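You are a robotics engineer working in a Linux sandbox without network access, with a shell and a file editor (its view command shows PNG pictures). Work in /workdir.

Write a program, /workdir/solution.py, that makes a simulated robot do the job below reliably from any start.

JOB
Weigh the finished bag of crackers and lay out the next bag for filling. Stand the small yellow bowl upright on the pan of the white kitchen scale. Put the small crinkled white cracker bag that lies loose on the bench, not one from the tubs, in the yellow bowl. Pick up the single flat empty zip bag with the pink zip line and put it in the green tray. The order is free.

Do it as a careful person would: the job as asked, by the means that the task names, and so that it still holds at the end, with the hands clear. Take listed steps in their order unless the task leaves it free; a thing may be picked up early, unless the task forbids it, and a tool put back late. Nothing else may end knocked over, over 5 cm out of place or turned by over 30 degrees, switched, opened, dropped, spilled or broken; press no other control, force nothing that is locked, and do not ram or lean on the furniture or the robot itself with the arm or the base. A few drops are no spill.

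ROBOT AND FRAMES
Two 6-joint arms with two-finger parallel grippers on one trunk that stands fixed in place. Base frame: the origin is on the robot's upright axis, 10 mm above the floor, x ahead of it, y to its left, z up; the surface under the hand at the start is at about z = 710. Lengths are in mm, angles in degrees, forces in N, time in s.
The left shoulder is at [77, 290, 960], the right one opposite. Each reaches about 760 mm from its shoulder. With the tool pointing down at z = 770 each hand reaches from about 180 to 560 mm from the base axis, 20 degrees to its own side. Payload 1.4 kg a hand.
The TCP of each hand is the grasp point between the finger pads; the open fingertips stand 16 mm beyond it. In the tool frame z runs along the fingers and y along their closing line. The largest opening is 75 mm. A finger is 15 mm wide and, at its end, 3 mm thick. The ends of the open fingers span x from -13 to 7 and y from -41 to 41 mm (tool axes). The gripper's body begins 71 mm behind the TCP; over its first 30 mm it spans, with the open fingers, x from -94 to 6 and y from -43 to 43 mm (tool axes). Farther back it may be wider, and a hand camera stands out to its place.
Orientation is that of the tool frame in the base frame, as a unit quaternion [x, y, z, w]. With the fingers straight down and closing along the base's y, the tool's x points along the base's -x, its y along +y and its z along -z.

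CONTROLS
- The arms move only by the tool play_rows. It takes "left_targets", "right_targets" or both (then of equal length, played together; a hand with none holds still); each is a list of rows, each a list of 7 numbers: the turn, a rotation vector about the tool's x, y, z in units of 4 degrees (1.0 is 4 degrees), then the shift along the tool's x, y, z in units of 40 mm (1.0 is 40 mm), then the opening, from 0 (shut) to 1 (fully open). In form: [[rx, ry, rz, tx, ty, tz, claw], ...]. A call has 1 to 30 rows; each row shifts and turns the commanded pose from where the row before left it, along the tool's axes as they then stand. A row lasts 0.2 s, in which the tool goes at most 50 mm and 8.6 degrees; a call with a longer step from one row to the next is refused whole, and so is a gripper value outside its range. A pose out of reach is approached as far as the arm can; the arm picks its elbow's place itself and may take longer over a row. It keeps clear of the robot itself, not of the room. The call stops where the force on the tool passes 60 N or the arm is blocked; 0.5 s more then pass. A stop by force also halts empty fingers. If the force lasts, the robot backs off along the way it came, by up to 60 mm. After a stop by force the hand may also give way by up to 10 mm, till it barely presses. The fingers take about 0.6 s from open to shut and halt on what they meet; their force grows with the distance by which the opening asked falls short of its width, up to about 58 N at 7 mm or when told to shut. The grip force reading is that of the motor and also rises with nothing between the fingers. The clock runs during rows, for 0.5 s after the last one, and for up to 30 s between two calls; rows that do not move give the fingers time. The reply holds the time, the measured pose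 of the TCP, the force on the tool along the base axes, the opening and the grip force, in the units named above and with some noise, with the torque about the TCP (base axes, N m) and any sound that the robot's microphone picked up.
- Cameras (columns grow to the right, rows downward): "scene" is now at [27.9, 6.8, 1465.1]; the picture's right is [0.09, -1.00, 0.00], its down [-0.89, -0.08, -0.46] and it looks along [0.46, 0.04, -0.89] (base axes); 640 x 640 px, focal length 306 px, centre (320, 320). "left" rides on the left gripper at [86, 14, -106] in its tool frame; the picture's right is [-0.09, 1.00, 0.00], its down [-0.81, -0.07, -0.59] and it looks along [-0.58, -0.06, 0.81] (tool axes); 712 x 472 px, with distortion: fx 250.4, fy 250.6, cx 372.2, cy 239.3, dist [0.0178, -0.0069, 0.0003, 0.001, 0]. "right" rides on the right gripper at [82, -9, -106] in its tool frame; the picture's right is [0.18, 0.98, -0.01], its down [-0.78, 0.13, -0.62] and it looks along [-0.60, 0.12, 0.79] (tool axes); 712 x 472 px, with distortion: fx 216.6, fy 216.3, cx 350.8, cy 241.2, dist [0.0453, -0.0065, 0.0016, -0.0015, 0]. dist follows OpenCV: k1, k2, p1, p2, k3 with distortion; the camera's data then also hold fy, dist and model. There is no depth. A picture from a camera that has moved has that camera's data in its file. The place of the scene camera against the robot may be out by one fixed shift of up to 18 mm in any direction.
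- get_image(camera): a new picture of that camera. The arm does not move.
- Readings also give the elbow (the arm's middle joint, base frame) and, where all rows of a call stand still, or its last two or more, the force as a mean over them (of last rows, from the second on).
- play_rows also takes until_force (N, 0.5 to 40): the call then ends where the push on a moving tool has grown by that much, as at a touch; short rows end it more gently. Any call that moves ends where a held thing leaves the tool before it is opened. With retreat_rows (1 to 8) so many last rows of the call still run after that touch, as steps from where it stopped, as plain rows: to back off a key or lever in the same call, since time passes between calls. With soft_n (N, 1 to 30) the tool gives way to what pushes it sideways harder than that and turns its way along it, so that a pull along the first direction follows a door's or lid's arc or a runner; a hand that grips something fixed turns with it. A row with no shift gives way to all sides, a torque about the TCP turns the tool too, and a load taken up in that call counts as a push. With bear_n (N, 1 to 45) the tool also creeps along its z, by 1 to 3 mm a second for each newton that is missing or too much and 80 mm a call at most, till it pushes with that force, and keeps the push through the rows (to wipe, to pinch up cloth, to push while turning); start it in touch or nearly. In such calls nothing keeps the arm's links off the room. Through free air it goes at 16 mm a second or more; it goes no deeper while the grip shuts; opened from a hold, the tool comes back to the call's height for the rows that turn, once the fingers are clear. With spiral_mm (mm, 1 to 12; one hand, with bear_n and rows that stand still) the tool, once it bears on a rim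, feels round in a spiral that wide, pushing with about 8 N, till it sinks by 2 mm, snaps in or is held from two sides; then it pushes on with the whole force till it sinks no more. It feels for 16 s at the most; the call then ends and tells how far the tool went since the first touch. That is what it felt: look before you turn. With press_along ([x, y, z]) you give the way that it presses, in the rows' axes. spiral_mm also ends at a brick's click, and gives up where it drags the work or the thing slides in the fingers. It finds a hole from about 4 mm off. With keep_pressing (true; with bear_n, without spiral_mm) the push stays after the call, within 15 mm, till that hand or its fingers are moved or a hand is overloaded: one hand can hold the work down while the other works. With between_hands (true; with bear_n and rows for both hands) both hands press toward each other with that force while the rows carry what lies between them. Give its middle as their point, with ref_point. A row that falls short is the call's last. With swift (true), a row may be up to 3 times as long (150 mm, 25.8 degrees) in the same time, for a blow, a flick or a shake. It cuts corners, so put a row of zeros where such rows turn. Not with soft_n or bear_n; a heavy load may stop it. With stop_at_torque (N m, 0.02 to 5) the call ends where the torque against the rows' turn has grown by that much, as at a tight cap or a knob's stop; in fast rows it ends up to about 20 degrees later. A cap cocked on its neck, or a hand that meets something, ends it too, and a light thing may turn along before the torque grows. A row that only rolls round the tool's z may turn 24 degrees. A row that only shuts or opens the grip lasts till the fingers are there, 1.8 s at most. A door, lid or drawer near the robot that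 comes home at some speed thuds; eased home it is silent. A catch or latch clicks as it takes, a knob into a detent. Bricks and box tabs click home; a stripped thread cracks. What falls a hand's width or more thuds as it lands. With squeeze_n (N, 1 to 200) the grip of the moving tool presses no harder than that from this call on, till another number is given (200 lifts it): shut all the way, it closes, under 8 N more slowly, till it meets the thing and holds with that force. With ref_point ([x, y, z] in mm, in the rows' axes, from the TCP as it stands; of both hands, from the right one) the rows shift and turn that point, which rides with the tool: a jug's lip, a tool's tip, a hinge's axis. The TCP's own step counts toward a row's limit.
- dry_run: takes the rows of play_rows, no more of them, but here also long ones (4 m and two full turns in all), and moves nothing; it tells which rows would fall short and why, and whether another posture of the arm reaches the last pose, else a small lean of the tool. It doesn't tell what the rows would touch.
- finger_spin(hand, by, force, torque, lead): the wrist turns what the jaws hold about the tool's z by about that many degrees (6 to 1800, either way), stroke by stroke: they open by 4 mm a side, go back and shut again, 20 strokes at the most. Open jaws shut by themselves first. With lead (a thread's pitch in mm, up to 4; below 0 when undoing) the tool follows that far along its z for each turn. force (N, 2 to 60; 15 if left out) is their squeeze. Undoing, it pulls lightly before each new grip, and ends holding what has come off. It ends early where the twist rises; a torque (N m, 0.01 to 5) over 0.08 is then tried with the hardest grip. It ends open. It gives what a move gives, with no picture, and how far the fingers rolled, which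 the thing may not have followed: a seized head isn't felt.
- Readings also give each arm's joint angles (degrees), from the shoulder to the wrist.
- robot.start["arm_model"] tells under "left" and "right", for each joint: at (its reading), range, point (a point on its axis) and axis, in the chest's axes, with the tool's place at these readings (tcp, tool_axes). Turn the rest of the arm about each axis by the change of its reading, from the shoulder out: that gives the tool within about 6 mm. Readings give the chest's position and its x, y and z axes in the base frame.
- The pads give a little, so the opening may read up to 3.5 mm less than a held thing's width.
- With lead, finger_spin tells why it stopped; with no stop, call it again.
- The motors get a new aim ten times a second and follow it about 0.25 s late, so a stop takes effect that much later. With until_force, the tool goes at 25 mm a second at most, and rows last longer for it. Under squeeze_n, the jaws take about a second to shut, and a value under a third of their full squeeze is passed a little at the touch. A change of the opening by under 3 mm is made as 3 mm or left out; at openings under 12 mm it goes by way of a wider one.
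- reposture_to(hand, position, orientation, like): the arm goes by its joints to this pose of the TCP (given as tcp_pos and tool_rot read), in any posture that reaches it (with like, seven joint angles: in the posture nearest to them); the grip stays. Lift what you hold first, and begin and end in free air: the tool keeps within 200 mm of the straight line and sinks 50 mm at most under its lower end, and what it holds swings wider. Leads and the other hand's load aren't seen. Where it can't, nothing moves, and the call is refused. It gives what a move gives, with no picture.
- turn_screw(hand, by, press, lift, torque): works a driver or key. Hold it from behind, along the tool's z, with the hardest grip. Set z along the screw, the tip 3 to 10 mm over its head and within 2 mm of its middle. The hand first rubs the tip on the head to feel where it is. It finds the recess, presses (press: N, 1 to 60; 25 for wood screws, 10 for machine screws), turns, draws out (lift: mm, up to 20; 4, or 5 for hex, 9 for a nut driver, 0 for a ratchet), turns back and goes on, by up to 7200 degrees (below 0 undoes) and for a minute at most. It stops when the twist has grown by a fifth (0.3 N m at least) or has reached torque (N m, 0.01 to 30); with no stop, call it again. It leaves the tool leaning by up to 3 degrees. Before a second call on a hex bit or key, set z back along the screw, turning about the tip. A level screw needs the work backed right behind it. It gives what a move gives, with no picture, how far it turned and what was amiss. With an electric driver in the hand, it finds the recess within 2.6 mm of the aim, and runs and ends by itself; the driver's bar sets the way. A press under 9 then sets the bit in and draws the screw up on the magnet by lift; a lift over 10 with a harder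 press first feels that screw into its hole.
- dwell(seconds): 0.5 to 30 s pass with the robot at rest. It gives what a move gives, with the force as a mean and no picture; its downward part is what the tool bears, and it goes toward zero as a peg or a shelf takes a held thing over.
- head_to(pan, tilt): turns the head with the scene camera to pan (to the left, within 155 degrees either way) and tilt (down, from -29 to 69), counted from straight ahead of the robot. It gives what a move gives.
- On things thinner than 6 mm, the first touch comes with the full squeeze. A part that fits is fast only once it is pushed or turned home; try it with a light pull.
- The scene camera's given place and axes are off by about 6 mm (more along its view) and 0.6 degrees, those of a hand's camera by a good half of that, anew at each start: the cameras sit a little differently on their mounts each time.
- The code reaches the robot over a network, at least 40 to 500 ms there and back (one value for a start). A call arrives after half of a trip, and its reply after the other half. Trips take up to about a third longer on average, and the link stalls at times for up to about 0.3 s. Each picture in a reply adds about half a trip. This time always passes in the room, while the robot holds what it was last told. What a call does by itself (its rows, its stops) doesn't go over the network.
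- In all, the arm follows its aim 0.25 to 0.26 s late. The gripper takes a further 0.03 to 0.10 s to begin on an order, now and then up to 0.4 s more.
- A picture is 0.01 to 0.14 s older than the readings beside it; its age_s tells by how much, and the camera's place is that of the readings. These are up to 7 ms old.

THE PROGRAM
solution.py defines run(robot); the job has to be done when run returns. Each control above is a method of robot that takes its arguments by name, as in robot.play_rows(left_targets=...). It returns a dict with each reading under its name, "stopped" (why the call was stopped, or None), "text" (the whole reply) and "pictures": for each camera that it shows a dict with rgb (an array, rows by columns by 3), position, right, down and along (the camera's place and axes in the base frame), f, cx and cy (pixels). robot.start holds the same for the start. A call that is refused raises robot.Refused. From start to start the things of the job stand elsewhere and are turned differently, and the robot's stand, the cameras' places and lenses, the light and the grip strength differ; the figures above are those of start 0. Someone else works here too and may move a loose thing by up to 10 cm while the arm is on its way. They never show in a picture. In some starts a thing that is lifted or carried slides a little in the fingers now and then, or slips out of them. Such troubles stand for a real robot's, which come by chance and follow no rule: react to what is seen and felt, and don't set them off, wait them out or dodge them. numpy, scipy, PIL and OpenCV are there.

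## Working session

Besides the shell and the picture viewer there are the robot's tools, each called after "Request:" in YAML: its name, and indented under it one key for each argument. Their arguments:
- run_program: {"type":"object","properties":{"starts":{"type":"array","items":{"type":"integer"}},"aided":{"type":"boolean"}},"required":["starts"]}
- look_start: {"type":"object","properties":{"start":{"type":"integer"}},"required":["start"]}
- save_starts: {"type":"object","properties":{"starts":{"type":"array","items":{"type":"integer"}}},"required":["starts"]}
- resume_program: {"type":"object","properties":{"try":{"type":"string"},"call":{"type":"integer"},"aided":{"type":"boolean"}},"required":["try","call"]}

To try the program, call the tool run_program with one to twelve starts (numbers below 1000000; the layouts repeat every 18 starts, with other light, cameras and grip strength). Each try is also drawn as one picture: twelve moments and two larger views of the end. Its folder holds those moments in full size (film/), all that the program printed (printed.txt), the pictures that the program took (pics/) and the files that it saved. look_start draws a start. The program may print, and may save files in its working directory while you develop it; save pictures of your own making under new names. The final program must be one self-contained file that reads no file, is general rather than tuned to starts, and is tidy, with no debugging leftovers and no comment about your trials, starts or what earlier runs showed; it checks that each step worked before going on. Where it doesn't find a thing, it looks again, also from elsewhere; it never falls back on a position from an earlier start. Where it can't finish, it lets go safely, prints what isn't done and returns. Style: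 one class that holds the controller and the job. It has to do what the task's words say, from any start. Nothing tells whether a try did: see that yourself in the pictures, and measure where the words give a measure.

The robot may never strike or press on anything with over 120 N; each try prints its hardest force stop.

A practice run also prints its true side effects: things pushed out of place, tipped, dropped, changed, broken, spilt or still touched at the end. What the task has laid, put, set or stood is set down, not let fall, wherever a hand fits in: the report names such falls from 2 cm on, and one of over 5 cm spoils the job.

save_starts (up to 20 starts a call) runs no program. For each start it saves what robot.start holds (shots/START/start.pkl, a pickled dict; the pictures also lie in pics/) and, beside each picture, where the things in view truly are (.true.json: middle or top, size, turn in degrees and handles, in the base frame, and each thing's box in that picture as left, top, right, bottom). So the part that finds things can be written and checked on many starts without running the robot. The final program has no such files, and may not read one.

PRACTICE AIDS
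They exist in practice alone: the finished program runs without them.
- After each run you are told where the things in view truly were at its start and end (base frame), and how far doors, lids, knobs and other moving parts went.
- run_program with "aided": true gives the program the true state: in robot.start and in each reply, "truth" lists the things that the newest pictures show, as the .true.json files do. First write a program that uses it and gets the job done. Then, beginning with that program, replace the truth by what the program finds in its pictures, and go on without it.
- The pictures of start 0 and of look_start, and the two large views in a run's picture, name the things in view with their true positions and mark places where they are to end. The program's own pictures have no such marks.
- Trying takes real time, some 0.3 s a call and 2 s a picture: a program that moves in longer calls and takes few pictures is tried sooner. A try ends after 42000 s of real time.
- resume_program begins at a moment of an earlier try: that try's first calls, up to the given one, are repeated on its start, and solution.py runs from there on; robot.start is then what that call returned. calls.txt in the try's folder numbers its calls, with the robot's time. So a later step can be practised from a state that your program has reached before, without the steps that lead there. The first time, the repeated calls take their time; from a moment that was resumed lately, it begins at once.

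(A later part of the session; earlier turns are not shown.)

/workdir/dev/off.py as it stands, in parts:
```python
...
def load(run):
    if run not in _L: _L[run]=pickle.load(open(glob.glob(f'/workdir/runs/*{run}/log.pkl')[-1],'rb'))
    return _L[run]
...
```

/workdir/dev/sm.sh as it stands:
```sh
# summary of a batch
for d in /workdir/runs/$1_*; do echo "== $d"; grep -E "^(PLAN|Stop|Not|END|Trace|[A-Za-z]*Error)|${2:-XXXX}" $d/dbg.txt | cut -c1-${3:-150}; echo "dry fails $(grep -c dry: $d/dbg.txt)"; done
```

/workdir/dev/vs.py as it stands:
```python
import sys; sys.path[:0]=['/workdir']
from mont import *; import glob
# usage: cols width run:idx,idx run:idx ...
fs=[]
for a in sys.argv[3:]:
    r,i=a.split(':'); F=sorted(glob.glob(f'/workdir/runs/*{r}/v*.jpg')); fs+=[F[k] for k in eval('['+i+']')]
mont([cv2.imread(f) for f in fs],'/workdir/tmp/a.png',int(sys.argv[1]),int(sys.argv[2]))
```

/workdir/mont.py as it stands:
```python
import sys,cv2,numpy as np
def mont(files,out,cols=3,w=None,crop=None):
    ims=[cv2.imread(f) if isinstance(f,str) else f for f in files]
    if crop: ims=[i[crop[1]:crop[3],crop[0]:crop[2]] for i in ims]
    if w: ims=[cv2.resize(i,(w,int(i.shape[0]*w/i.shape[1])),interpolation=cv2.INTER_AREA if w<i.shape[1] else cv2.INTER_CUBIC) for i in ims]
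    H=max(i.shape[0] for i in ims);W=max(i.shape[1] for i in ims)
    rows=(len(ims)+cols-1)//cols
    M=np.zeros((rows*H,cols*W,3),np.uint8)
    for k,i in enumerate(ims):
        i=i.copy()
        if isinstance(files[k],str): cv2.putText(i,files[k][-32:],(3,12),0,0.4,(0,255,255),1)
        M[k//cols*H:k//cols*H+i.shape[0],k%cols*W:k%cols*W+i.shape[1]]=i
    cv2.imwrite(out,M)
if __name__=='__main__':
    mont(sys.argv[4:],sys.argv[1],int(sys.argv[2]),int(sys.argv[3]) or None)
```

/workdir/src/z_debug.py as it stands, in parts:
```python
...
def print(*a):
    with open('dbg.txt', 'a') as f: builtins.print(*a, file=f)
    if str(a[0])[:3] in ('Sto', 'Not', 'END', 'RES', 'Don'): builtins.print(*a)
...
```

Request:
run_program:
  starts: [24,25,26,27,28,29,31,32,33,34,35]
  aided: true

```text
start 24: the program ran to its end; ended at 222 s after 124 calls; force stops 0; side effects: none; picture: runs/021_start24/film.png
truly, at the start (base frame, mm): small yellow bowl middle [278.0, 51.0, 737.0], turned -119.0 degrees; kitchen scale pan top [460.0, 280.0, 731.0], turned 38.0 degrees; fresh cracker bag middle [375.0, -69.0, 723.0], turned 18.0 degrees; weighing bowl top [278.0, 51.0, 717.0], turned -119.0 degrees; empty zip bag middle [497.0, -134.0, 713.0], its own corners [[462.0, -179.0, 714.0], [524.0, -184.0, 714.0], [531.0, -92.0, 713.0], [469.0, -88.0, 713.0]], 100% lying open; green tray top [679.0, -330.0, 717.0], turned 148.0 degrees; mixed cracker bag middle [566.0, 51.0, 866.0], turned -82.0 degrees; mixed cracker bag middle [574.0, 127.0, 878.0], turned -119.0 degrees; mixed cracker bag middle [601.0, 70.0, 910.0], turned 112.0 degrees; mixed cracker bag middle [573.0, 110.0, 813.0], turned -126.0 degrees; mixed cracker bag middle [607.0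, -1.0, 893.0], turned 18.0 degrees; mixed cracker bag middle [622.0, 95.0, 901.0], turned -133.0 degrees; mixed cracker bag middle [632.0, 61.0, 861.0], turned -154.0 degrees; mixed cracker bag middle [632.0, 92.0, 882.0], turned 110.0 degrees; mixed cracker bag middle [617.0, -19.0, 853.0], turned 156.0 degrees; mixed cracker bag middle [645.0, 45.0, 899.0], turned -39.0 degrees
truly, at the end (base frame, mm): small yellow bowl middle [463.0, 280.0, 755.0], turned -76.0 degrees; kitchen scale pan top [460.0, 280.0, 731.0], turned 38.0 degrees; fresh cracker bag middle [461.0, 281.0, 750.0]; weighing bowl top [463.0, 280.0, 735.0], turned -76.0 degrees; empty zip bag middle [569.0, -291.0, 719.0], its own corners [[534.0, -328.0, 718.0], [595.0, -334.0, 719.0], [605.0, -261.0, 718.0], [545.0, -249.0, 717.0]], 91% lying open; green tray top [679.0, -330.0, 717.0], turned 148.0 degrees; kitchen scale middle [471.0, 265.0, 722.0], turned 38.0 degrees; hanging edge of the table cloth middle [475.0, -283.0, 655.0], its own corners [[313.0, -137.0, 493.0], [647.0, -441.0, 667.0], [648.0, -440.0, 693.0], [303.0, -126.0, 693.0]], 37% lying open
truly, parts that move: kitchen scale tare button slides from 0 (shut) to 2 (open) mm: -0 at the start, -0 to -0 on the way, -0 at the end
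END time 220.9 calls 124

start 25: the program ran to its end; ended at 341 s after 188 calls; force stops 0; side effects: none; picture: runs/021_start25/film.png
truly, at the start (base frame, mm): small yellow bowl middle [379.0, 104.0, 742.0], turned -88.0 degrees; kitchen scale pan top [551.0, 192.0, 736.0], turned 28.0 degrees; fresh cracker bag middle [500.0, -50.0, 728.0], turned 65.0 degrees; weighing bowl top [379.0, 104.0, 722.0], turned -88.0 degrees; empty zip bag middle [531.0, -181.0, 719.0], its own corners [[489.0, -220.0, 719.0], [549.0, -235.0, 719.0], [572.0, -146.0, 719.0], [512.0, -131.0, 719.0]], 100% lying open; green tray top [635.0, -373.0, 722.0], turned -51.0 degrees; hanging edge of the table cloth middle [488.0, -327.0, 661.0], its own corners [[349.0, -158.0, 499.0], [633.0, -509.0, 673.0], [634.0, -508.0, 699.0], [342.0, -145.0, 699.0]], 37% lying open; mixed cracker bag middle [661.0, -68.0, 899.0], turned 9.0 degrees; mixed cracker bag middle [629.0, -10.0, 871.0], turned -91.0 degrees; mixed cracker bag middle [668.0, -87.0, 859.0], turned 147.0 degrees; mixed cracker bag middle [666.0, 3.0, 916.0], turned 103.0 degrees; mixed cracker bag middle [650.0, -56.0, 767.0], turned -54.0 degrees; mixed cracker bag middle [706.0, -29.0, 905.0], turned -48.0 degrees; mixed cracker bag middle [695.0, -48.0, 833.0], turned 31.0 degrees; mixed cracker bag middle [647.0, 63.0, 884.0], turned -127.0 degrees; mixed cracker bag middle [735.0, -107.0, 903.0], turned 9.0 degrees
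truly, at the end (base frame, mm): small yellow bowl middle [549.0, 191.0, 760.0], turned -110.0 degrees; kitchen scale pan top [551.0, 192.0, 736.0], turned 28.0 degrees; fresh cracker bag middle [549.0, 195.0, 753.0]; weighing bowl top [549.0, 191.0, 740.0], turned -110.0 degrees; empty zip bag middle [605.0, -391.0, 726.0], its own corners [[563.0, -407.0, 724.0], [612.0, -437.0, 736.0], [646.0, -367.0, 723.0], [589.0, -348.0, 731.0]], 80% lying open; green tray top [635.0, -374.0, 722.0], turned -51.0 degrees; hanging edge of the table cloth middle [488.0, -327.0, 661.0], its own corners [[349.0, -158.0, 499.0], [633.0, -509.0, 673.0], [634.0, -508.0, 699.0], [342.0, -145.0, 699.0]], 37% lying open
truly, parts that move: kitchen scale tare button slides from 0 (shut) to 2 (open) mm: -0 at the start, -0 to -0 on the way, -0 at the end
Stopped a step: the zip bag could not be pinched
END time 340.4 calls 188

start 26: the program ran to its end; ended at 273 s after 141 calls; force stops 0; side effects: none; picture: runs/021_start26/film.png
truly, at the start (base frame, mm): small yellow bowl middle [308.0, 131.0, 743.0], turned 148.0 degrees; kitchen scale pan top [549.0, 262.0, 737.0], turned 48.0 degrees; fresh cracker bag middle [388.0, -46.0, 729.0], turned 118.0 degrees; weighing bowl top [308.0, 131.0, 723.0], turned 148.0 degrees; empty zip bag middle [528.0, -129.0, 720.0], its own corners [[487.0, -168.0, 720.0], [546.0, -182.0, 720.0], [568.0, -93.0, 719.0], [508.0, -79.0, 719.0]], 100% lying open; green tray top [634.0, -319.0, 723.0], turned -50.0 degrees; mixed cracker bag middle [641.0, 118.0, 885.0], turned -127.0 degrees; kitchen scale middle [562.0, 250.0, 728.0], turned 48.0 degrees; mixed cracker bag middle [623.0, 44.0, 872.0], turned -90.0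 degrees; mixed cracker bag middle [638.0, 101.0, 820.0], turned -133.0 degrees; mixed cracker bag middle [660.0, 57.0, 917.0], turned 104.0 degrees; mixed cracker bag middle [684.0, 79.0, 907.0], turned -141.0 degrees; mixed cracker bag middle [704.0, 146.0, 907.0], turned -160.0 degrees; mixed cracker bag middle [694.0, 148.0, 850.0], turned -173.0 degrees; mixed cracker bag middle [656.0, -13.0, 899.0], turned 10.0 degrees; hanging edge of the table cloth middle [487.0, -275.0, 661.0], its own corners [[346.0, -108.0, 500.0], [636.0, -455.0, 673.0], [636.0, -454.0, 699.0], [338.0, -96.0, 699.0]], 37% lying open
truly, at the end (base frame, mm): small yellow bowl middle [553.0, 261.0, 761.0], turned 166.0 degrees; kitchen scale pan top [549.0, 262.0, 737.0], turned 48.0 degrees; fresh cracker bag middle [549.0, 257.0, 756.0]; weighing bowl top [553.0, 261.0, 741.0], turned 166.0 degrees; empty zip bag middle [580.0, -298.0, 726.0], its own corners [[542.0, -326.0, 725.0], [600.0, -340.0, 729.0], [616.0, -271.0, 725.0], [556.0, -258.0, 727.0]], 81% lying open; green tray top [635.0, -319.0, 723.0], turned -50.0 degrees; kitchen scale middle [562.0, 250.0, 728.0], turned 48.0 degrees
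END time 271.8 calls 141

start 27: the program ran to its end; ended at 208 s after 124 calls; force stops 0; side effects: none; picture: runs/021_start27/film.png
truly, at the start (base frame, mm): small yellow bowl middle [311.0, 49.0, 741.0], turned 39.0 degrees; kitchen scale pan top [541.0, 233.0, 735.0], turned 34.0 degrees; fresh cracker bag middle [414.0, -70.0, 727.0], turned 169.0 degrees; weighing bowl top [311.0, 49.0, 721.0], turned 39.0 degrees; empty zip bag middle [522.0, -141.0, 718.0], its own corners [[482.0, -182.0, 718.0], [543.0, -194.0, 718.0], [561.0, -103.0, 718.0], [500.0, -91.0, 718.0]], 100% lying open; hanging edge of the table cloth middle [483.0, -286.0, 660.0], its own corners [[338.0, -123.0, 498.0], [636.0, -462.0, 672.0], [636.0, -462.0, 697.0], [330.0, -110.0, 697.0]], 37% lying open; mixed cracker bag middle [646.0, -21.0, 897.0], turned 12.0 degrees; mixed cracker bag middle [654.0, -40.0, 858.0], turned 149.0 degrees; mixed cracker bag middle [612.0, 35.0, 870.0], turned -89.0 degrees; mixed cracker bag middle [648.0, 50.0, 915.0], turned 105.0 degrees; mixed cracker bag middle [635.0, -10.0, 766.0], turned -51.0 degrees; mixed cracker bag middle [689.0, 20.0, 904.0], turned -45.0 degrees; mixed cracker bag middle [722.0, -57.0, 901.0], turned 11.0 degrees; mixed cracker bag middle [628.0, 110.0, 883.0], turned -125.0 degrees; mixed cracker bag middle [680.0, 0.0, 832.0], turned 33.0 degrees; green tray middle [661.0, -330.0, 740.0], turned -36.0 degrees
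truly, at the end (base frame, mm): small yellow bowl middle [541.0, 235.0, 759.0], turned 82.0 degrees; kitchen scale pan top [541.0, 233.0, 735.0], turned 34.0 degrees; fresh cracker bag middle [541.0, 233.0, 753.0]; weighing bowl top [541.0, 235.0, 739.0], turned 82.0 degrees; empty zip bag middle [556.0, -289.0, 723.0], its own corners [[515.0, -319.0, 721.0], [574.0, -338.0, 723.0], [589.0, -255.0, 722.0], [534.0, -254.0, 724.0]], 88% lying open; green tray top [661.0, -330.0, 721.0], turned -36.0 degrees; hanging edge of the table cloth middle [483.0, -286.0, 660.0], its own corners [[338.0, -123.0, 498.0], [636.0, -462.0, 672.0], [636.0, -462.0, 697.0], [330.0, -110.0, 697.0]], 37% lying open
truly, parts that move: kitchen scale tare button slides from 0 (shut) to 2 (open) mm: -0 at the start, -0 to -0 on the way, -0 at the end
END time 207.3 calls 124

start 28: the program ran to its end; ended at 191 s after 118 calls; force stops 0; side effects: none; picture: runs/021_start28/film.png
truly, at the start (base frame, mm): small yellow bowl middle [295.0, 88.0, 747.0], turned -117.0 degrees; kitchen scale pan top [491.0, 217.0, 741.0], turned 28.0 degrees; fresh cracker bag middle [356.0, -87.0, 733.0], turned 53.0 degrees; weighing bowl top [295.0, 88.0, 727.0], turned -117.0 degrees; empty zip bag middle [475.0, -150.0, 723.0], its own corners [[436.0, -191.0, 724.0], [497.0, -203.0, 724.0], [514.0, -112.0, 723.0], [453.0, -101.0, 723.0]], 100% lying open; green tray top [620.0, -367.0, 727.0], turned 142.0 degrees; mixed cracker bag middle [579.0, 102.0, 888.0], turned -125.0 degrees; mixed cracker bag middle [564.0, 27.0, 876.0], turned -88.0 degrees; kitchen scale middle [499.0, 201.0, 732.0], turned 28.0 degrees; mixed cracker bag middle [576.0, 84.0,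 823.0], turned -131.0 degrees; mixed cracker bag middle [600.0, 42.0, 920.0], turned 106.0 degrees; mixed cracker bag middle [598.0, -29.0, 903.0], turned 12.0 degrees; mixed cracker bag middle [570.0, 13.0, 825.0], turned -72.0 degrees; mixed cracker bag middle [623.0, 64.0, 911.0], turned -139.0 degrees; mixed cracker bag middle [607.0, -48.0, 863.0], turned 150.0 degrees; hanging edge of the table cloth middle [438.0, -296.0, 665.0], its own corners [[292.0, -134.0, 503.0], [593.0, -471.0, 677.0], [593.0, -470.0, 703.0], [283.0, -122.0, 703.0]], 37% lying open
truly, at the end (base frame, mm): small yellow bowl middle [492.0, 217.0, 765.0], turned -73.0 degrees; kitchen scale pan top [491.0, 217.0, 741.0], turned 28.0 degrees; fresh cracker bag middle [489.0, 217.0, 758.0]; weighing bowl top [492.0, 217.0, 745.0], turned -73.0 degrees; empty zip bag middle [553.0, -350.0, 730.0], its own corners [[516.0, -381.0, 727.0], [577.0, -392.0, 728.0], [587.0, -319.0, 727.0], [527.0, -311.0, 732.0]], 85% lying open; green tray top [620.0, -367.0, 727.0], turned 142.0 degrees; hanging edge of the table cloth middle [438.0, -296.0, 665.0], its own corners [[292.0, -134.0, 503.0], [593.0, -471.0, 677.0], [593.0, -470.0, 703.0], [283.0, -122.0, 703.0]], 37% lying open; kitchen scale middle [499.0, 201.0, 732.0], turned 28.0 degrees; green tray middle [620.0, -367.0, 745.0], turned 142.0 degrees
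truly, parts that move: kitchen scale tare button slides from 0 (shut) to 2 (open) mm: -0 at the start, -0 to -0 on the way, -0 at the end
END time 190.2 calls 118

start 29: the program ran to its end; ended at 186 s after 131 calls; force stops 0; side effects: none; picture: runs/021_start29/film.png
truly, at the start (base frame, mm): small yellow bowl middle [313.0, 162.0, 742.0], turned 155.0 degrees; kitchen scale pan top [472.0, 290.0, 737.0], turned 56.0 degrees; fresh cracker bag middle [432.0, -1.0, 728.0], turned 55.0 degrees; weighing bowl top [313.0, 162.0, 723.0], turned 155.0 degrees; empty zip bag middle [521.0, -95.0, 719.0], its own corners [[486.0, -140.0, 719.0], [547.0, -145.0, 719.0], [556.0, -54.0, 719.0], [494.0, -49.0, 719.0]], 100% lying open; green tray top [655.0, -267.0, 723.0], turned -42.0 degrees; mixed cracker bag middle [595.0, 166.0, 884.0], turned -118.0 degrees; mixed cracker bag middle [589.0, 90.0, 871.0], turned -82.0 degrees; kitchen scale middle [487.0, 280.0, 728.0], turned 56.0 degrees; mixed cracker bag middle [623.0, 109.0, 916.0], turned 113.0 degrees; mixed cracker bag middle [595.0, 148.0, 819.0], turned -125.0 degrees; mixed cracker bag middle [643.0, 134.0, 907.0], turned -132.0 degrees; mixed cracker bag middle [597.0, 77.0, 821.0], turned -65.0 degrees; mixed cracker bag middle [630.0, 38.0, 899.0], turned 19.0 degrees; mixed cracker bag middle [640.0, 174.0, 858.0], turned -120.0 degrees; mixed cracker bag middle [654.0, 203.0, 907.0], turned -151.0 degrees
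truly, at the end (base frame, mm): small yellow bowl middle [474.0, 287.0, 760.0], turned -164.0 degrees; kitchen scale pan top [472.0, 290.0, 737.0], turned 56.0 degrees; fresh cracker bag middle [474.0, 288.0, 754.0]; weighing bowl top [474.0, 287.0, 741.0], turned -164.0 degrees; empty zip bag middle [624.0, -285.0, 726.0], its own corners [[582.0, -311.0, 725.0], [635.0, -334.0, 732.0], [660.0, -253.0, 723.0], [599.0, -249.0, 723.0]], 87% lying open; green tray top [655.0, -267.0, 723.0], turned -42.0 degrees; kitchen scale middle [487.0, 280.0, 728.0], turned 56.0 degrees; kitchen scale tare button middle [589.0, 278.0, 738.0], slid to -0.0 (shut 0.0, open 2.0)
truly, parts that move: kitchen scale tare button slides from 0 (shut) to 2 (open) mm: -0 at the start, -0 to -0 on the way, -0 at the end
END time 185.6 calls 131

start 31: the program ran to its end; ended at 209 s after 134 calls; force stops 0; side effects: none; picture: runs/021_start31/film.png
truly, at the start (base frame, mm): small yellow bowl middle [256.0, 91.0, 753.0], turned 147.0 degrees; kitchen scale pan top [443.0, 313.0, 747.0], turned 42.0 degrees; fresh cracker bag middle [333.0, -51.0, 739.0], turned -179.0 degrees; weighing bowl top [256.0, 91.0, 733.0], turned 147.0 degrees; empty zip bag middle [463.0, -92.0, 730.0], its own corners [[427.0, -136.0, 730.0], [488.0, -143.0, 730.0], [499.0, -52.0, 729.0], [438.0, -44.0, 729.0]], 100% lying open; green tray top [596.0, -278.0, 733.0], turned -43.0 degrees; mixed cracker bag middle [551.0, 166.0, 895.0], turned -121.0 degrees; mixed cracker bag middle [541.0, 90.0, 882.0], turned -85.0 degrees; mixed cracker bag middle [576.0, 107.0, 926.0], turned 110.0 degrees; mixed cracker bag middle [550.0, 148.0, 830.0], turned -128.0 degrees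; mixed cracker bag middle [578.0, 37.0, 909.0], turned 16.0 degrees; mixed cracker bag middle [548.0, 77.0, 831.0], turned -69.0 degrees; mixed cracker bag middle [597.0, 131.0, 917.0], turned -135.0 degrees; mixed cracker bag middle [588.0, 18.0, 869.0], turned 153.0 degrees; kitchen scale middle [455.0, 300.0, 738.0], turned 42.0 degrees; mixed cracker bag middle [612.0, 200.0, 917.0], turned -155.0 degrees
truly, at the end (base frame, mm): small yellow bowl middle [445.0, 317.0, 771.0], turned -168.0 degrees; kitchen scale pan top [443.0, 313.0, 747.0], turned 42.0 degrees; fresh cracker bag middle [444.0, 324.0, 765.0]; weighing bowl top [445.0, 317.0, 751.0], turned -168.0 degrees; empty zip bag middle [572.0, -291.0, 735.0], its own corners [[553.0, -339.0, 734.0], [614.0, -324.0, 733.0], [587.0, -243.0, 733.0], [532.0, -270.0, 734.0]], 94% lying open; green tray top [596.0, -278.0, 733.0], turned -43.0 degrees; kitchen scale middle [455.0, 300.0, 738.0], turned 42.0 degrees; kitchen scale tare button middle [553.0, 272.0, 748.0], slid to -0.0 (shut 0.0, open 2.0); mixed cracker bag middle [551.0, 166.0, 895.0], turned -121.0 degrees; hanging edge of the table cloth middle [435.0, -240.0, 671.0], its own corners [[279.0, -87.0, 509.0], [600.0, -405.0, 683.0], [600.0, -404.0, 709.0], [270.0, -75.0, 709.0]], 37% lying open; mixed cracker bag middle [612.0, 200.0, 917.0], turned -155.0 degrees; green tray middle [596.0, -278.0, 751.0], turned -43.0 degrees; mixed cracker bag middle [601.0, 201.0, 860.0], turned -168.0 degrees
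truly, parts that move: kitchen scale tare button slides from 0 (shut) to 2 (open) mm: -0 at the start, -0 to -0 on the way, -0 at the end
END time 208.3 calls 134

start 32: the program ran to its end; ended at 190 s after 122 calls; force stops 0; side effects: none; picture: runs/021_start32/film.png
truly, at the start (base frame, mm): small yellow bowl middle [285.0, 122.0, 749.0], turned 92.0 degrees; kitchen scale pan top [476.0, 223.0, 743.0], turned 42.0 degrees; fresh cracker bag middle [412.0, -30.0, 735.0], turned -79.0 degrees; weighing bowl top [285.0, 122.0, 729.0], turned 92.0 degrees; empty zip bag middle [449.0, -155.0, 726.0], its own corners [[411.0, -197.0, 726.0], [472.0, -207.0, 726.0], [487.0, -116.0, 725.0], [426.0, -106.0, 725.0]], 100% lying open; green tray top [618.0, -393.0, 729.0], turned -33.0 degrees; mixed cracker bag middle [549.0, 99.0, 891.0], turned -124.0 degrees; mixed cracker bag middle [535.0, 24.0, 878.0], turned -87.0 degrees; mixed cracker bag middle [547.0, 81.0, 826.0], turned -131.0 degrees; mixed cracker bag middle [571.0, 39.0, 923.0], turned 107.0 degrees; mixed cracker bag middle [594.0, 62.0, 913.0], turned -138.0 degrees; kitchen scale middle [488.0, 209.0, 734.0], turned 42.0 degrees; mixed cracker bag middle [595.0, 102.0, 865.0], turned -126.0 degrees; mixed cracker bag middle [542.0, 10.0, 828.0], turned -71.0 degrees; mixed cracker bag middle [611.0, 130.0, 913.0], turned -157.0 degrees; mixed cracker bag middle [570.0, -32.0, 905.0], turned 13.0 degrees
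truly, at the end (base frame, mm): small yellow bowl middle [476.0, 226.0, 767.0], turned 135.0 degrees; kitchen scale pan top [476.0, 223.0, 743.0], turned 42.0 degrees; fresh cracker bag middle [476.0, 227.0, 760.0]; weighing bowl top [476.0, 226.0, 747.0], turned 135.0 degrees; empty zip bag middle [595.0, -371.0, 731.0], its own corners [[555.0, -400.0, 733.0], [613.0, -416.0, 733.0], [637.0, -348.0, 730.0], [581.0, -325.0, 739.0]], 88% lying open; green tray top [618.0, -393.0, 729.0], turned -33.0 degrees; hanging edge of the table cloth middle [415.0, -301.0, 667.0], its own corners [[266.0, -142.0, 506.0], [572.0, -473.0, 679.0], [572.0, -473.0, 705.0], [257.0, -130.0, 705.0]], 37% lying open; kitchen scale middle [488.0, 209.0, 734.0], turned 42.0 degrees; green tray middle [618.0, -393.0, 747.0], turned -33.0 degrees
truly, parts that move: kitchen scale tare button slides from 0 (shut) to 2 (open) mm: -0 at the start, -0 to -0 on the way, -0 at the end
END time 189.8 calls 122

start 33: the program ran to its end; ended at 228 s after 151 calls; force stops 0; side effects: none; picture: runs/021_start33/film.png
truly, at the start (base frame, mm): small yellow bowl middle [260.0, 149.0, 744.0], turned -38.0 degrees; kitchen scale pan top [482.0, 215.0, 738.0], turned 42.0 degrees; fresh cracker bag middle [329.0, -102.0, 730.0], turned 176.0 degrees; weighing bowl top [260.0, 149.0, 724.0], turned -38.0 degrees; empty zip bag middle [445.0, -149.0, 721.0], its own corners [[403.0, -187.0, 721.0], [463.0, -203.0, 721.0], [486.0, -114.0, 721.0], [426.0, -98.0, 721.0]], 100% lying open; green tray top [549.0, -341.0, 724.0], turned -51.0 degrees; mixed cracker bag middle [561.0, 96.0, 886.0], turned -127.0 degrees; mixed cracker bag middle [543.0, 22.0, 873.0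], turned -91.0 degrees; mixed cracker bag middle [580.0, 35.0, 918.0], turned 103.0 degrees; mixed cracker bag middle [575.0, -35.0, 900.0], turned 9.0 degrees; mixed cracker bag middle [558.0, 79.0, 821.0], turned -134.0 degrees; mixed cracker bag middle [582.0, -55.0, 861.0], turned 147.0 degrees; mixed cracker bag middle [604.0, 57.0, 909.0], turned -141.0 degrees; kitchen scale middle [494.0, 201.0, 729.0], turned 42.0 degrees; mixed cracker bag middle [609.0, 22.0, 869.0], turned -163.0 degrees; mixed cracker bag middle [614.0, 53.0, 889.0], turned 101.0 degrees
truly, at the end (base frame, mm): small yellow bowl middle [482.0, 217.0, 762.0], turned 27.0 degrees; kitchen scale pan top [482.0, 215.0, 738.0], turned 42.0 degrees; fresh cracker bag middle [484.0, 214.0, 756.0]; weighing bowl top [482.0, 217.0, 742.0], turned 27.0 degrees; empty zip bag middle [521.0, -349.0, 726.0], its own corners [[481.0, -382.0, 726.0], [537.0, -395.0, 731.0], [563.0, -322.0, 725.0], [504.0, -301.0, 725.0]], 95% lying open; green tray top [550.0, -341.0, 724.0], turned -51.0 degrees; green tray middle [550.0, -341.0, 743.0], turned -51.0 degrees; hanging edge of the table cloth middle [403.0, -295.0, 663.0], its own corners [[264.0, -126.0, 501.0], [549.0, -476.0, 675.0], [549.0, -476.0, 701.0], [256.0, -113.0, 701.0]], 37% lying open; kitchen scale middle [494.0, 201.0, 729.0], turned 42.0 degrees
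truly, parts that move: kitchen scale tare button slides from 0 (shut) to 2 (open) mm: -0 at the start, -0 to -0 on the way, -0 at the end
END time 228.2 calls 151

start 34: the program ran to its end; ended at 177 s after 119 calls; force stops 0; side effects: none; picture: runs/021_start34/film.png
truly, at the start (base frame, mm): small yellow bowl middle [297.0, 102.0, 744.0], turned 142.0 degrees; kitchen scale pan top [529.0, 255.0, 738.0], turned 41.0 degrees; fresh cracker bag middle [401.0, -77.0, 730.0], turned 131.0 degrees; weighing bowl top [297.0, 102.0, 724.0], turned 142.0 degrees; empty zip bag middle [520.0, -157.0, 721.0], its own corners [[482.0, -199.0, 721.0], [543.0, -209.0, 721.0], [558.0, -118.0, 721.0], [496.0, -108.0, 721.0]], 100% lying open; green tray top [670.0, -363.0, 724.0], turned -35.0 degrees; mixed cracker bag middle [618.0, 97.0, 886.0], turned -124.0 degrees; hanging edge of the table cloth middle [486.0, -303.0, 663.0], its own corners [[336.0, -144.0, 501.0], [644.0, -475.0, 674.0], [644.0, -474.0, 700.0], [328.0, -132.0, 700.0]], 37% lying open; mixed cracker bag middle [605.0, 22.0, 873.0], turned -87.0 degrees; mixed cracker bag middle [641.0, -33.0, 900.0], turned 13.0 degrees; mixed cracker bag middle [641.0, 38.0, 918.0], turned 107.0 degrees; mixed cracker bag middle [617.0, 80.0, 821.0], turned -130.0 degrees; mixed cracker bag middle [649.0, -52.0, 861.0], turned 151.0 degrees; mixed cracker bag middle [663.0, 61.0, 908.0], turned -137.0 degrees; mixed cracker bag middle [612.0, 9.0, 823.0], turned -71.0 degrees; kitchen scale middle [540.0, 241.0, 729.0], turned 41.0 degrees
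truly, at the end (base frame, mm): small yellow bowl middle [532.0, 255.0, 762.0], turned 166.0 degrees; kitchen scale pan top [529.0, 255.0, 738.0], turned 41.0 degrees; fresh cracker bag middle [531.0, 252.0, 756.0]; weighing bowl top [532.0, 255.0, 742.0], turned 166.0 degrees; empty zip bag middle [564.0, -313.0, 729.0], its own corners [[527.0, -343.0, 725.0], [587.0, -356.0, 730.0], [597.0, -281.0, 725.0], [538.0, -276.0, 735.0]], 79% lying open; green tray top [670.0, -363.0, 724.0], turned -35.0 degrees; hanging edge of the table cloth middle [486.0, -303.0, 663.0], its own corners [[336.0, -144.0, 501.0], [644.0, -475.0, 674.0], [644.0, -474.0, 700.0], [328.0, -132.0, 700.0]], 37% lying open; kitchen scale middle [540.0, 241.0, 729.0], turned 41.0 degrees
truly, parts that move: kitchen scale tare button slides from 0 (shut) to 2 (open) mm: -0 at the start, -0 to -0 on the way, -0 at the end
END time 177.3 calls 119

start 35: the program ran to its end; ended at 224 s after 142 calls; force stops 0; side effects: none; picture: runs/021_start35/film.png
truly, at the start (base frame, mm): small yellow bowl middle [281.0, 170.0, 735.0], turned -48.0 degrees; kitchen scale pan top [495.0, 281.0, 729.0], turned 62.0 degrees; fresh cracker bag middle [394.0, -33.0, 721.0], turned 42.0 degrees; weighing bowl top [281.0, 170.0, 715.0], turned -48.0 degrees; empty zip bag middle [507.0, -81.0, 712.0], its own corners [[472.0, -126.0, 712.0], [533.0, -131.0, 711.0], [541.0, -40.0, 711.0], [480.0, -35.0, 711.0]], 100% lying open; green tray top [628.0, -255.0, 715.0], turned -44.0 degrees; mixed cracker bag middle [589.0, 178.0, 877.0], turned -120.0 degrees; mixed cracker bag middle [580.0, 103.0, 864.0], turned -83.0 degrees; mixed cracker bag middle [615.0, 120.0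, 908.0], turned 111.0 degrees; mixed cracker bag middle [588.0, 161.0, 812.0], turned -126.0 degrees; mixed cracker bag middle [636.0, 145.0, 899.0], turned -134.0 degrees; mixed cracker bag middle [588.0, 89.0, 813.0], turned -67.0 degrees; kitchen scale middle [510.0, 272.0, 720.0], turned 62.0 degrees; mixed cracker bag middle [635.0, 185.0, 851.0], turned -122.0 degrees; mixed cracker bag middle [620.0, 50.0, 891.0], turned 17.0 degrees; mixed cracker bag middle [649.0, 214.0, 899.0], turned -153.0 degrees
truly, at the end (base frame, mm): small yellow bowl middle [501.0, 285.0, 753.0], turned 13.0 degrees; kitchen scale pan top [495.0, 281.0, 729.0], turned 62.0 degrees; fresh cracker bag middle [498.0, 286.0, 747.0]; weighing bowl top [501.0, 285.0, 733.0], turned 13.0 degrees; empty zip bag middle [569.0, -234.0, 718.0], its own corners [[536.0, -270.0, 715.0], [597.0, -276.0, 719.0], [600.0, -196.0, 718.0], [538.0, -197.0, 722.0]], 89% lying open; green tray top [628.0, -255.0, 715.0], turned -45.0 degrees; kitchen scale middle [510.0, 272.0, 720.0], turned 62.0 degrees
truly, parts that move: kitchen scale tare button slides from 0 (shut) to 2 (open) mm: -0 at the start, -0 to -0 on the way, -0 at the end
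END time 223.7 calls 142
```

```bash
cd /workdir && sh dev/sm.sh 021 '  press' 130 | grep -v "^END\|dry fails 0\|PLAN cracker\|PLAN bowl"; cat > dev/moved.py <<'E'
import sys; sys.path.insert(0,'/workdir/dev')
from off import *
N={'bowl':'small yellow bowl','scale':'kitchen scale','cracker bag':'fresh cracker bag','zip bag':'empty zip bag','tray':'green tray'}
for f in sorted(glob.glob(f'/workdir/runs/{sys.argv[1]}*/log.pkl')):
    L=pickle.load(open(f,'rb')); out=[]
    for i in range(1,len(L)):
        for n,t in N.items():
            a,b=L[i-1]['truth'].get(t),L[i]['truth'].get(t)
            if a and b and n not in L[i]['pre']['handled']:
                p,q=(np.array(o.get('centre',o.get('top'))[:2]) for o in(a,b))
                if np.linalg.norm(p-q)>8: out.append(f'{i}:{n[:2]}{q-p}')
    print(f.split('/')[-2],' '.join(out))
E
python3 dev/moved.py 021
```

```text
== /workdir/runs/021_start24
PLAN zip bag right cost 5.1 off [ 0.   0.8 17.7] ypr [-5. 20.  0.] loc [-90.  20.  -0.] {'be': 55, 'tr': 34, 'tu': 50} 3.6s
  press 7 0 [-5. 20.  0.] [13.7  4.9 -8. ] z 14.1 [-5. 23. -1.] [-3.2, -0.9, 10.5] g 1.7
  press 5 50.0 [-0. 20. -0.] [11.2  3.1 -6.1] z 20.7 [ 1. 22. -0.] [-4.0, -0.3, 7.9] g 50.2
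== /workdir/runs/021_start25
PLAN zip bag SLIDE right cost 1.8 off [-1.7  1.9 17.6] ypr [27. 26.  0.] loc [-48.  26.  -0.] {'be': 43, 'tr': 20} 4.9s
  press 3 0.0 [27. 26.  0.] [-9.9 80.2 -4.9] z 18.1 [27. 28.  1.] [-4.4, -3.5, 7.2] g 0.0
PLAN zip bag right cost 5.8 off [-11.   11.8  17.7] ypr [-15.  20.   0.] loc [-90.  20.  -0.] {'be': 56, 'tu': 40} 3.9s
  press 7 0 [-15.  20.   0.] [10.7  1.9 -6.2] z 16.4 [-15.  22.  -0.] [-1.3, 0.5, 9.8] g 0.0
  press 9 0 [-4. 20. -2.] [12.5  2.5 -7. ] z 15.4 [-4. 22. -3.] [-4.1, -2.3, 12.5] g 0.0
  press 11 0 [-7. 20. -4.] [13.5  2.7 -8. ] z 15.4 [-8. 23. -5.] [-3.7, -1.2, 13.5] g 0.0
  press 11 0 [-10.  20.  -7.] [12.7  3.3 -6.8] z 16.3 [-10.  22.  -8.] [-2.6, -1.2, 13.7] g 0.0
Stopped a step: the zip bag could not be pinched
PLAN zip bag right cost 5.6 off [-0.  -1.6 17.7] ypr [-19.  12.   0.] loc [-90.  12.  -0.] {} 3.1s
  press 7 0 [-19.  12.   0.] [ 2.6  0.3 -2. ] z 20.2 [-19.  13.   0.] [-4.0, -1.7, 10.2] g 1.5
  press 5 50.0 [-15.  32.  -0.] [ 15.7  -0.4 -10.7] z 20.3 [-15.  36.  -0.] [-4.2, 0.9, 7.3] g 50.4
== /workdir/runs/021_start26
PLAN zip bag SLIDE right cost 1.9 off [-1.7  1.9 17.6] ypr [29. 26.  0.] loc [-48.  26.  -0.] {'be': 43, 'tr': 19} 5.4s
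  press 3 0.0 [28. 26.  0.] [-30.2  33.4  -5.9] z 17.5 [26. 37.  2.] [5.2, -1.2, 6.8] g 0.0
PLAN zip bag right cost 3.3 off [-0.  -1.6 17.7] ypr [-14.  12.   0.] loc [-90.  12.  -0.] {'tr': 39} 5.2s
  press 7 0 [-14.  12.   0.] [ 3.4  2.1 -4.6] z 16.7 [-14.  12.  -0.] [-2.7, -1.9, 10.3] g 1.5
  press 5 50.0 [-0. 22. -0.] [11.5  1.2 -8.4] z 20.3 [ 0. 24. -0.] [-3.3, 0.5, 7.0] g 50.0
== /workdir/runs/021_start27
PLAN zip bag right cost 6.7 off [11.  11.8 17.7] ypr [-11.  20.   0.] loc [-90.  20.  -0.] {'be': 56, 'tu': 43, 'tr': 20} 4.2s
  press 7 0 [-11.  20.   0.] [11.9  2.5 -8. ] z 15.4 [-10.  22.  -1.] [-2.3, -0.1, 9.3] g 1.7
  press 5 50.0 [-15.  20.  -0.] [11.9  1.6 -5.3] z 20.6 [-15.  22.  -1.] [-1.1, 1.0, 8.0] g 50.4
== /workdir/runs/021_start28
PLAN zip bag right cost 2.8 off [ 0.   0.8 17.7] ypr [-11.  20.   0.] loc [-90.  20.  -0.] {'be': 56, 'tu': 46, 'tr': 25} 8.6s
  press 7 0 [-11.  20.   0.] [11.6  2.2 -7.2] z 15.9 [-11.  22.  -1.] [-2.8, -0.2, 9.1] g 1.4
  press 5 50.0 [-0. 20. -0.] [11.2  0.6 -7.4] z 19.6 [ 0. 22. -0.] [-3.5, 0.8, 7.6] g 50.2
== /workdir/runs/021_start29
PLAN zip bag right cost 7.9 off [11.  14.1 17.5] ypr [-4. 28.  1.] loc [-90.  28.  -0.] {'be': 38, 'tr': 18} 4.7s
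  press 7 0 [-5. 28.  1.] [14.1  4.7 -8.3] z 13.4 [-5. 31. -1.] [-4.3, -1.9, 9.3] g 1.7
  press 5 50.0 [-0. 28. -0.] [ 12.    1.9 -10.8] z 17.2 [ 0. 31. -1.] [-7.7, 0.0, 7.1] g 50.4
== /workdir/runs/021_start31
PLAN zip bag right cost 3.5 off [11.  11.8 17.7] ypr [-7. 20.  0.] loc [-90.  20.  -0.] {'be': 55, 'tr': 20, 'tu': 42} 5.1s
  press 7 0 [-8. 20.  1.] [ 8.5  4.7 -6.2] z 14.7 [-8. 22. -0.] [-1.0, 0.6, 10.9] g 1.7
  press 5 50.0 [15. 20. -0.] [11.5  4.1 -7. ] z 20.5 [16. 23. -0.] [2.7, 1.5, 6.8] g 50.2
== /workdir/runs/021_start32
PLAN zip bag right cost 3.4 off [ 0.   0.8 17.7] ypr [-9. 20.  0.] loc [-90.  20.  -0.] {'be': 56, 'tu': 46, 'tr': 45} 6.9s
  press 7 0 [-10.  20.   0.] [ 8.4  1.8 -5.3] z 17.2 [-9. 22. -0.] [-2.6, -0.6, 10.7] g 1.4
  press 5 50.0 [-15.  30.  -0.] [ 13.2  -4.1 -11.7] z 18.6 [-15.  33.  -0.] [4.0, -0.7, 7.2] g 50.0
== /workdir/runs/021_start33
PLAN zip bag SLIDE right cost 1.9 off [-1.7  1.9 17.6] ypr [28. 26.  0.] loc [-48.  26.  -0.] {'be': 43, 'tr': 19} 6.3s
  press 3 0.0 [28. 26.  0.] [-22.6  78.7  -2.9] z 18.5 [27. 30.  1.] [0.0, -2.5, 7.6] g 0.0
PLAN zip bag right cost 2.3 off [-11.    0.8  17.7] ypr [-15.  20.   0.] loc [-90.  20.  -0.] {'be': 55, 'tu': 42, 'tr': 58} 4.0s
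  press 7 0 [-15.  20.   0.] [ 7.5  3.5 -2.9] z 17.1 [-15.  21.  -1.] [-4.6, -2.8, 11.0] g 1.4
  press 5 50.0 [-15.  20.  -0.] [11.5  1.5 -5. ] z 21.2 [-15.  22.  -1.] [-1.0, -0.3, 8.2] g 50.2
== /workdir/runs/021_start34
PLAN zip bag right cost 6.0 off [ 0.   0.8 17.7] ypr [-9. 20.  0.] loc [-90.  20.  -0.] {'be': 55, 'tu': 49, 'tr': 21} 3.5s
  press 7 0 [-9. 20.  0.] [14.1  2.7 -6.8] z 15.6 [-9. 23. -1.] [-0.7, 1.1, 9.9] g 1.4
  press 5 50.0 [-0. 20. -0.] [ 9.2 -0.2 -7.5] z 20.6 [ 0. 22. -0.] [-3.5, 1.3, 6.2] g 50.1
== /workdir/runs/021_start35
PLAN zip bag SLIDE right cost 1.9 off [ 4.5  4.8 16.4] ypr [61. 10. 22.] loc [-24.  10.  22.] {'tu': 42, 'tr': 28} 5.6s
  press 3 0.0 [62. 10. 22.] [-41.2  29.2  -8.6] z 13.0 [58. 16. 30.] [4.3, 1.7, 7.3] g 0.0
PLAN zip bag right cost 3.0 off [-0.  -1.6 17.7] ypr [-7. 12.  0.] loc [-90.  12.  -0.] {'tr': 32} 5.3s
  press 7 0 [-7. 12.  0.] [ 3.8  0.4 -9.4] z 13.7 [-7. 12. -0.] [-1.7, -1.6, 10.0] g 1.4
  press 5 50.0 [-0. 22. -0.] [13.4  6.  -6.3] z 23.2 [ 0. 25. -1.] [2.6, 1.6, 8.1] g 50.2
021_start24 
021_start25 23:zi[-27.  74.] 26:zi[-17.  -8.] 27:zi[-24.  -9.] 28:zi[-20.  -5.] 29:zi[-16.  -6.]
021_start26 6:bo[ 12. -54.] 25:zi[-78.  17.]
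021_start27 
021_start28 
021_start29 
021_start31 
021_start32 
021_start33 27:zi[-37.  70.]
021_start34 
021_start35 24:zi[-70.  12.]
```

```bash
cd /workdir && grep -A26 "LOOK 24 " runs/021_start25/dbg.txt | cut -c1-170; python3 dev/vs.py 3 600 021_start25:25,26,27,28,29,32
```

```text
172 LOOK 24 right z719 e[-1.5  0.7  3.4  1.  -2.3 -2.4] bo(552,187,-90 h18 t0,-0) sc(564,175,-63) zi(506,-110,75)
  mv r [ 482. -115.   44.] [-15.  20.   0.] x1 err [-0.6  1.6 -0.1] [-0.2  0.1 -0. ] F[-7. -3.  2.] g27.9
175 LOOK 25 right z719 e[-2.   1.1  3.   1.  -2.2 -2.2] sc(565,175,-63) zi(506,-110,75)
  mv r [ 491. -118.   23.] [-15.  20.   0.] x1 err [-0.7  0.  -0.1] [-0.1 -0.2 -0.3] F[-6. -3.  2.] g27.9
  press 7 0 [-15.  20.   0.] [10.7  1.9 -6.2] z 16.4 [-15.  22.  -0.] [-1.3, 0.5, 9.8] g 0.0
  mv r [ 492. -113.   43.] [-15.  20.   0.] x3 err [0.1 0.5 1.2] [ 0.3 -0.  -0. ] F[-0. -0. -0.] g27.9
195 LOOK 26 right z720 e[-1.7  0.6  3.2  0.9 -2.1 -2.7] sc(564,175,-63) zi(490,-118,85)
  mv r [ 477. -128.   23.] [-4. 20. -2.] x2 err [ 0.4  1.1 -0.3] [ 0.2 -0.2  0.1] F[ 5.  4. -1.] g27.9
  press 9 0 [-4. 20. -2.] [12.5  2.5 -7. ] z 15.4 [-4. 22. -3.] [-4.1, -2.3, 12.5] g 0.0
  mv r [ 480. -124.   42.] [-4. 20. -2.] x3 err [-1.8 -2.1 -1.2] [-0.4  0.7 -0.2] F[-1.  1. -2.] g27.9
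217 LOOK 27 right z720 e[-1.4  0.8  4.1  1.  -1.5 -2.3] bo(554,188,-89 h18 t0,-0) sc(564,175,-63) zi(467,-126,81)
  mv r [ 454. -135.   23.] [-7. 20. -4.] x2 err [ 0.4 -0.   0.7] [ 0.  -0.5 -0. ] F[ 2.  1. -2.] g27.9
  press 11 0 [-7. 20. -4.] [13.5  2.7 -8. ] z 15.4 [-8. 23. -5.] [-3.7, -1.2, 13.5] g 0.0
  mv r [ 458. -133.   42.] [-7. 20. -4.] x3 err [-1.8 -2.6  0.2] [-0.5  0.5  0.1] F[ 4.  3. -3.] g27.9
234 LOOK 28 right z720 e[-1.1  0.6  5.4  1.2 -1.4 -2.2] bo(553,188,-89 h18 t-0,-0) sc(564,175,-63) zi(447,-132,78)
  mv r [ 433. -140.   23.] [-10.  20.  -7.] x3 err [0.3 0.8 0.3] [ 0.1 -0.2 -0.1] F[ 3.  2. -2.] g27.9
  press 11 0 [-10.  20.  -7.] [12.7  3.3 -6.8] z 16.3 [-10.  22.  -8.] [-2.6, -1.2, 13.7] g 0.0
  mv r [ 436. -137.   42.] [-10.  20.  -7.] x4 err [ 1.  -0.5  0.9] [ 0.  -0.2 -0. ] F[ 4.  2. -2.] g27.9
252 LOOK 29 right z720 e[-0.7  0.8  6.4  1.2 -1.4 -2. ] bo(553,188,-90 h18 t0,-0) sc(564,175,-63) zi(431,-138,72)
Stopped a step: the zip bag could not be pinched
  mv r [ 437. -137.  105.] [-10.  20.  -7.] x1 err [-1.8 -1.1 -2.2] [0. 0. 0.] F[ 0.  1. -3.] g27.9
  mv r [ 270. -460.  280.] [-0.  0. -0.] x1 err [0.4 3.  2.9] [ 0.6 -0.9 -0.5] F[-4.  3. -3.] g27.9
259 LOOK 30 scene z720 e[ 4.  -5.9 -4.9 -0.4  0.4  0.1] bo(552,189,-79 h18 t0,-0) tu(728,-7,-90) sc(564,175,-63) tr(634,-377,-52) cr(555,189,-50 h27 t0,0) zi(428,-138,71)
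PLAN zip bag right cost 5.6 off [-0.  -1.6 17.7] ypr [-19.  12.   0.] loc [-90.  12.  -0.] {} 3.1s
  mv r [ 414. -133.  101.] [-19.  12.   0.] x1 err [-5.7 -3.4 -0.3] [-0.   0.7  0.6] F[-6. -4.  1.] g27.9
267 LOOK 31 right z720 e[-1.8  0.3  6.5  1.1 -1.2 -2.6] bo(555,189,-87 h18 t0,-0) sc(564,174,-63) zi(428,-139,71)
  mv r [ 425. -137.   45.] [-19.  12.   0.] x2 err [ 0.8 -0.9 -1.5] [-0.2 -0.2  0.1] F[ 1. -0.  2.] g27.9
```

View /workdir/tmp/a.png

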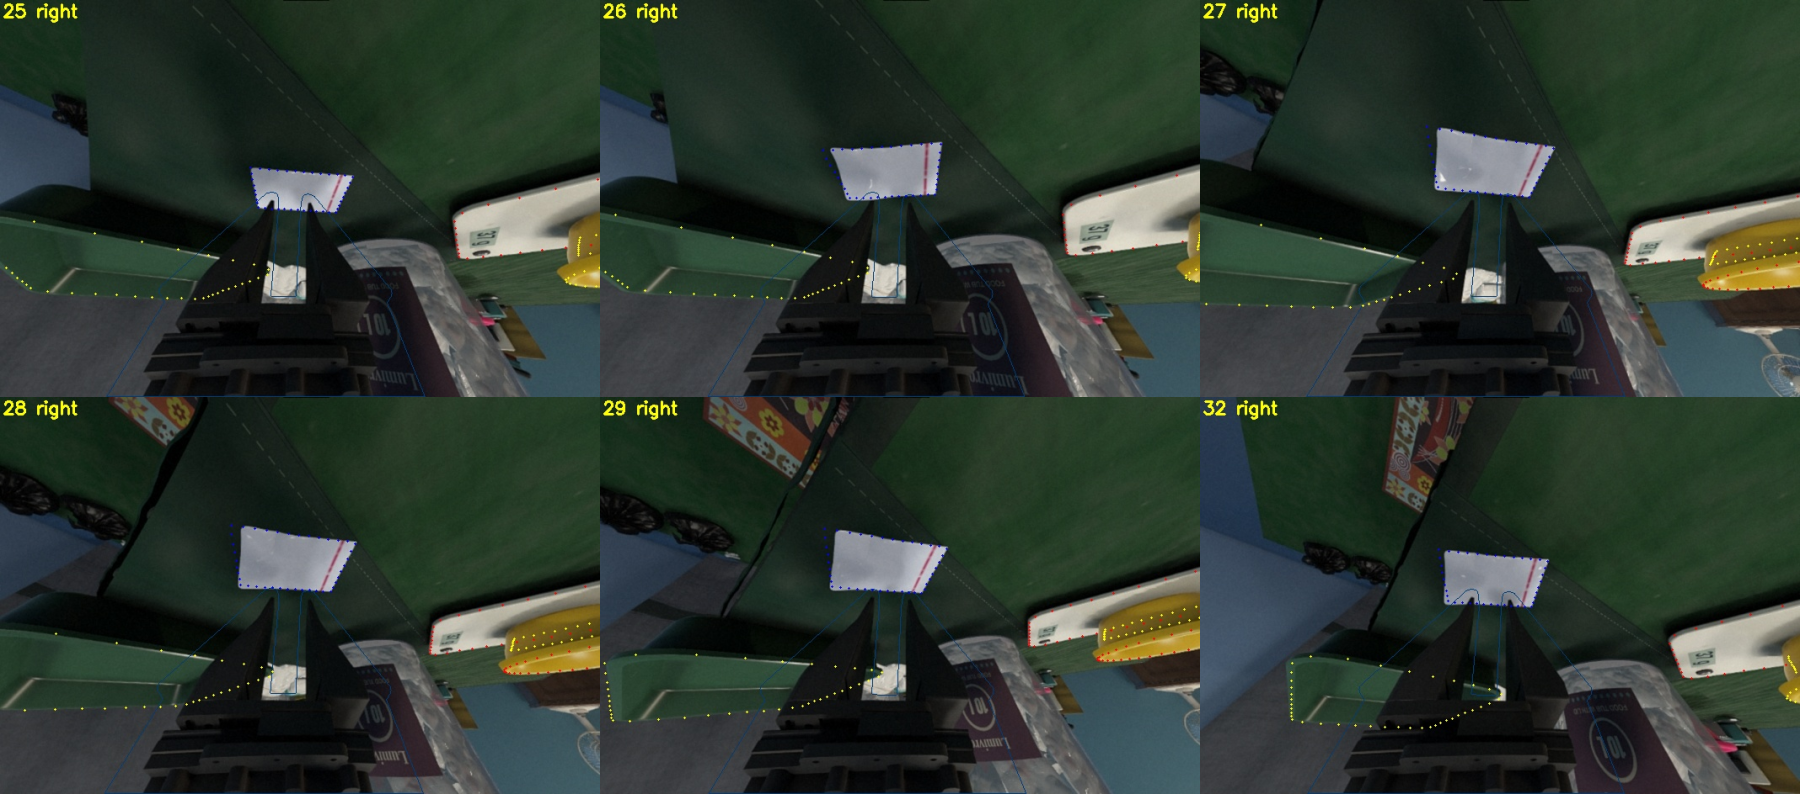

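```bash
cd /workdir && ls tmp/*.py exp* 2>/dev/null | tr '\n' ' '; grep -n "bear_n" runs/021_start25/calls.txt | cut -c1-60 | head -5; sed -n 118,128p runs/021_start25/calls.txt | cut -c1-120; grep -l "log.pkl" tmp/x*.py tmp/e*.py 2>/dev/null
```

```text
tmp/cal.py tmp/cal2.py tmp/f1.py tmp/f2.py tmp/g1.py tmp/m1.py tmp/m2.py tmp/mc.py tmp/mv.py tmp/o1.py tmp/o2.py tmp/o3.py tmp/p1.py tmp/q1.py tmp/tr.py tmp/v.py 118 215.6 s play_rows
119 217.2 s play_rows
120 217.4 s get_image
121 220.7 s play_rows
122 221.6 s play_rows
123 225.2 s play_rows
124 228.9 s play_rows
125 230.5 s play_rows
126 232.1 s play_rows
127 233.7 s play_rows
128 233.9 s get_image
```

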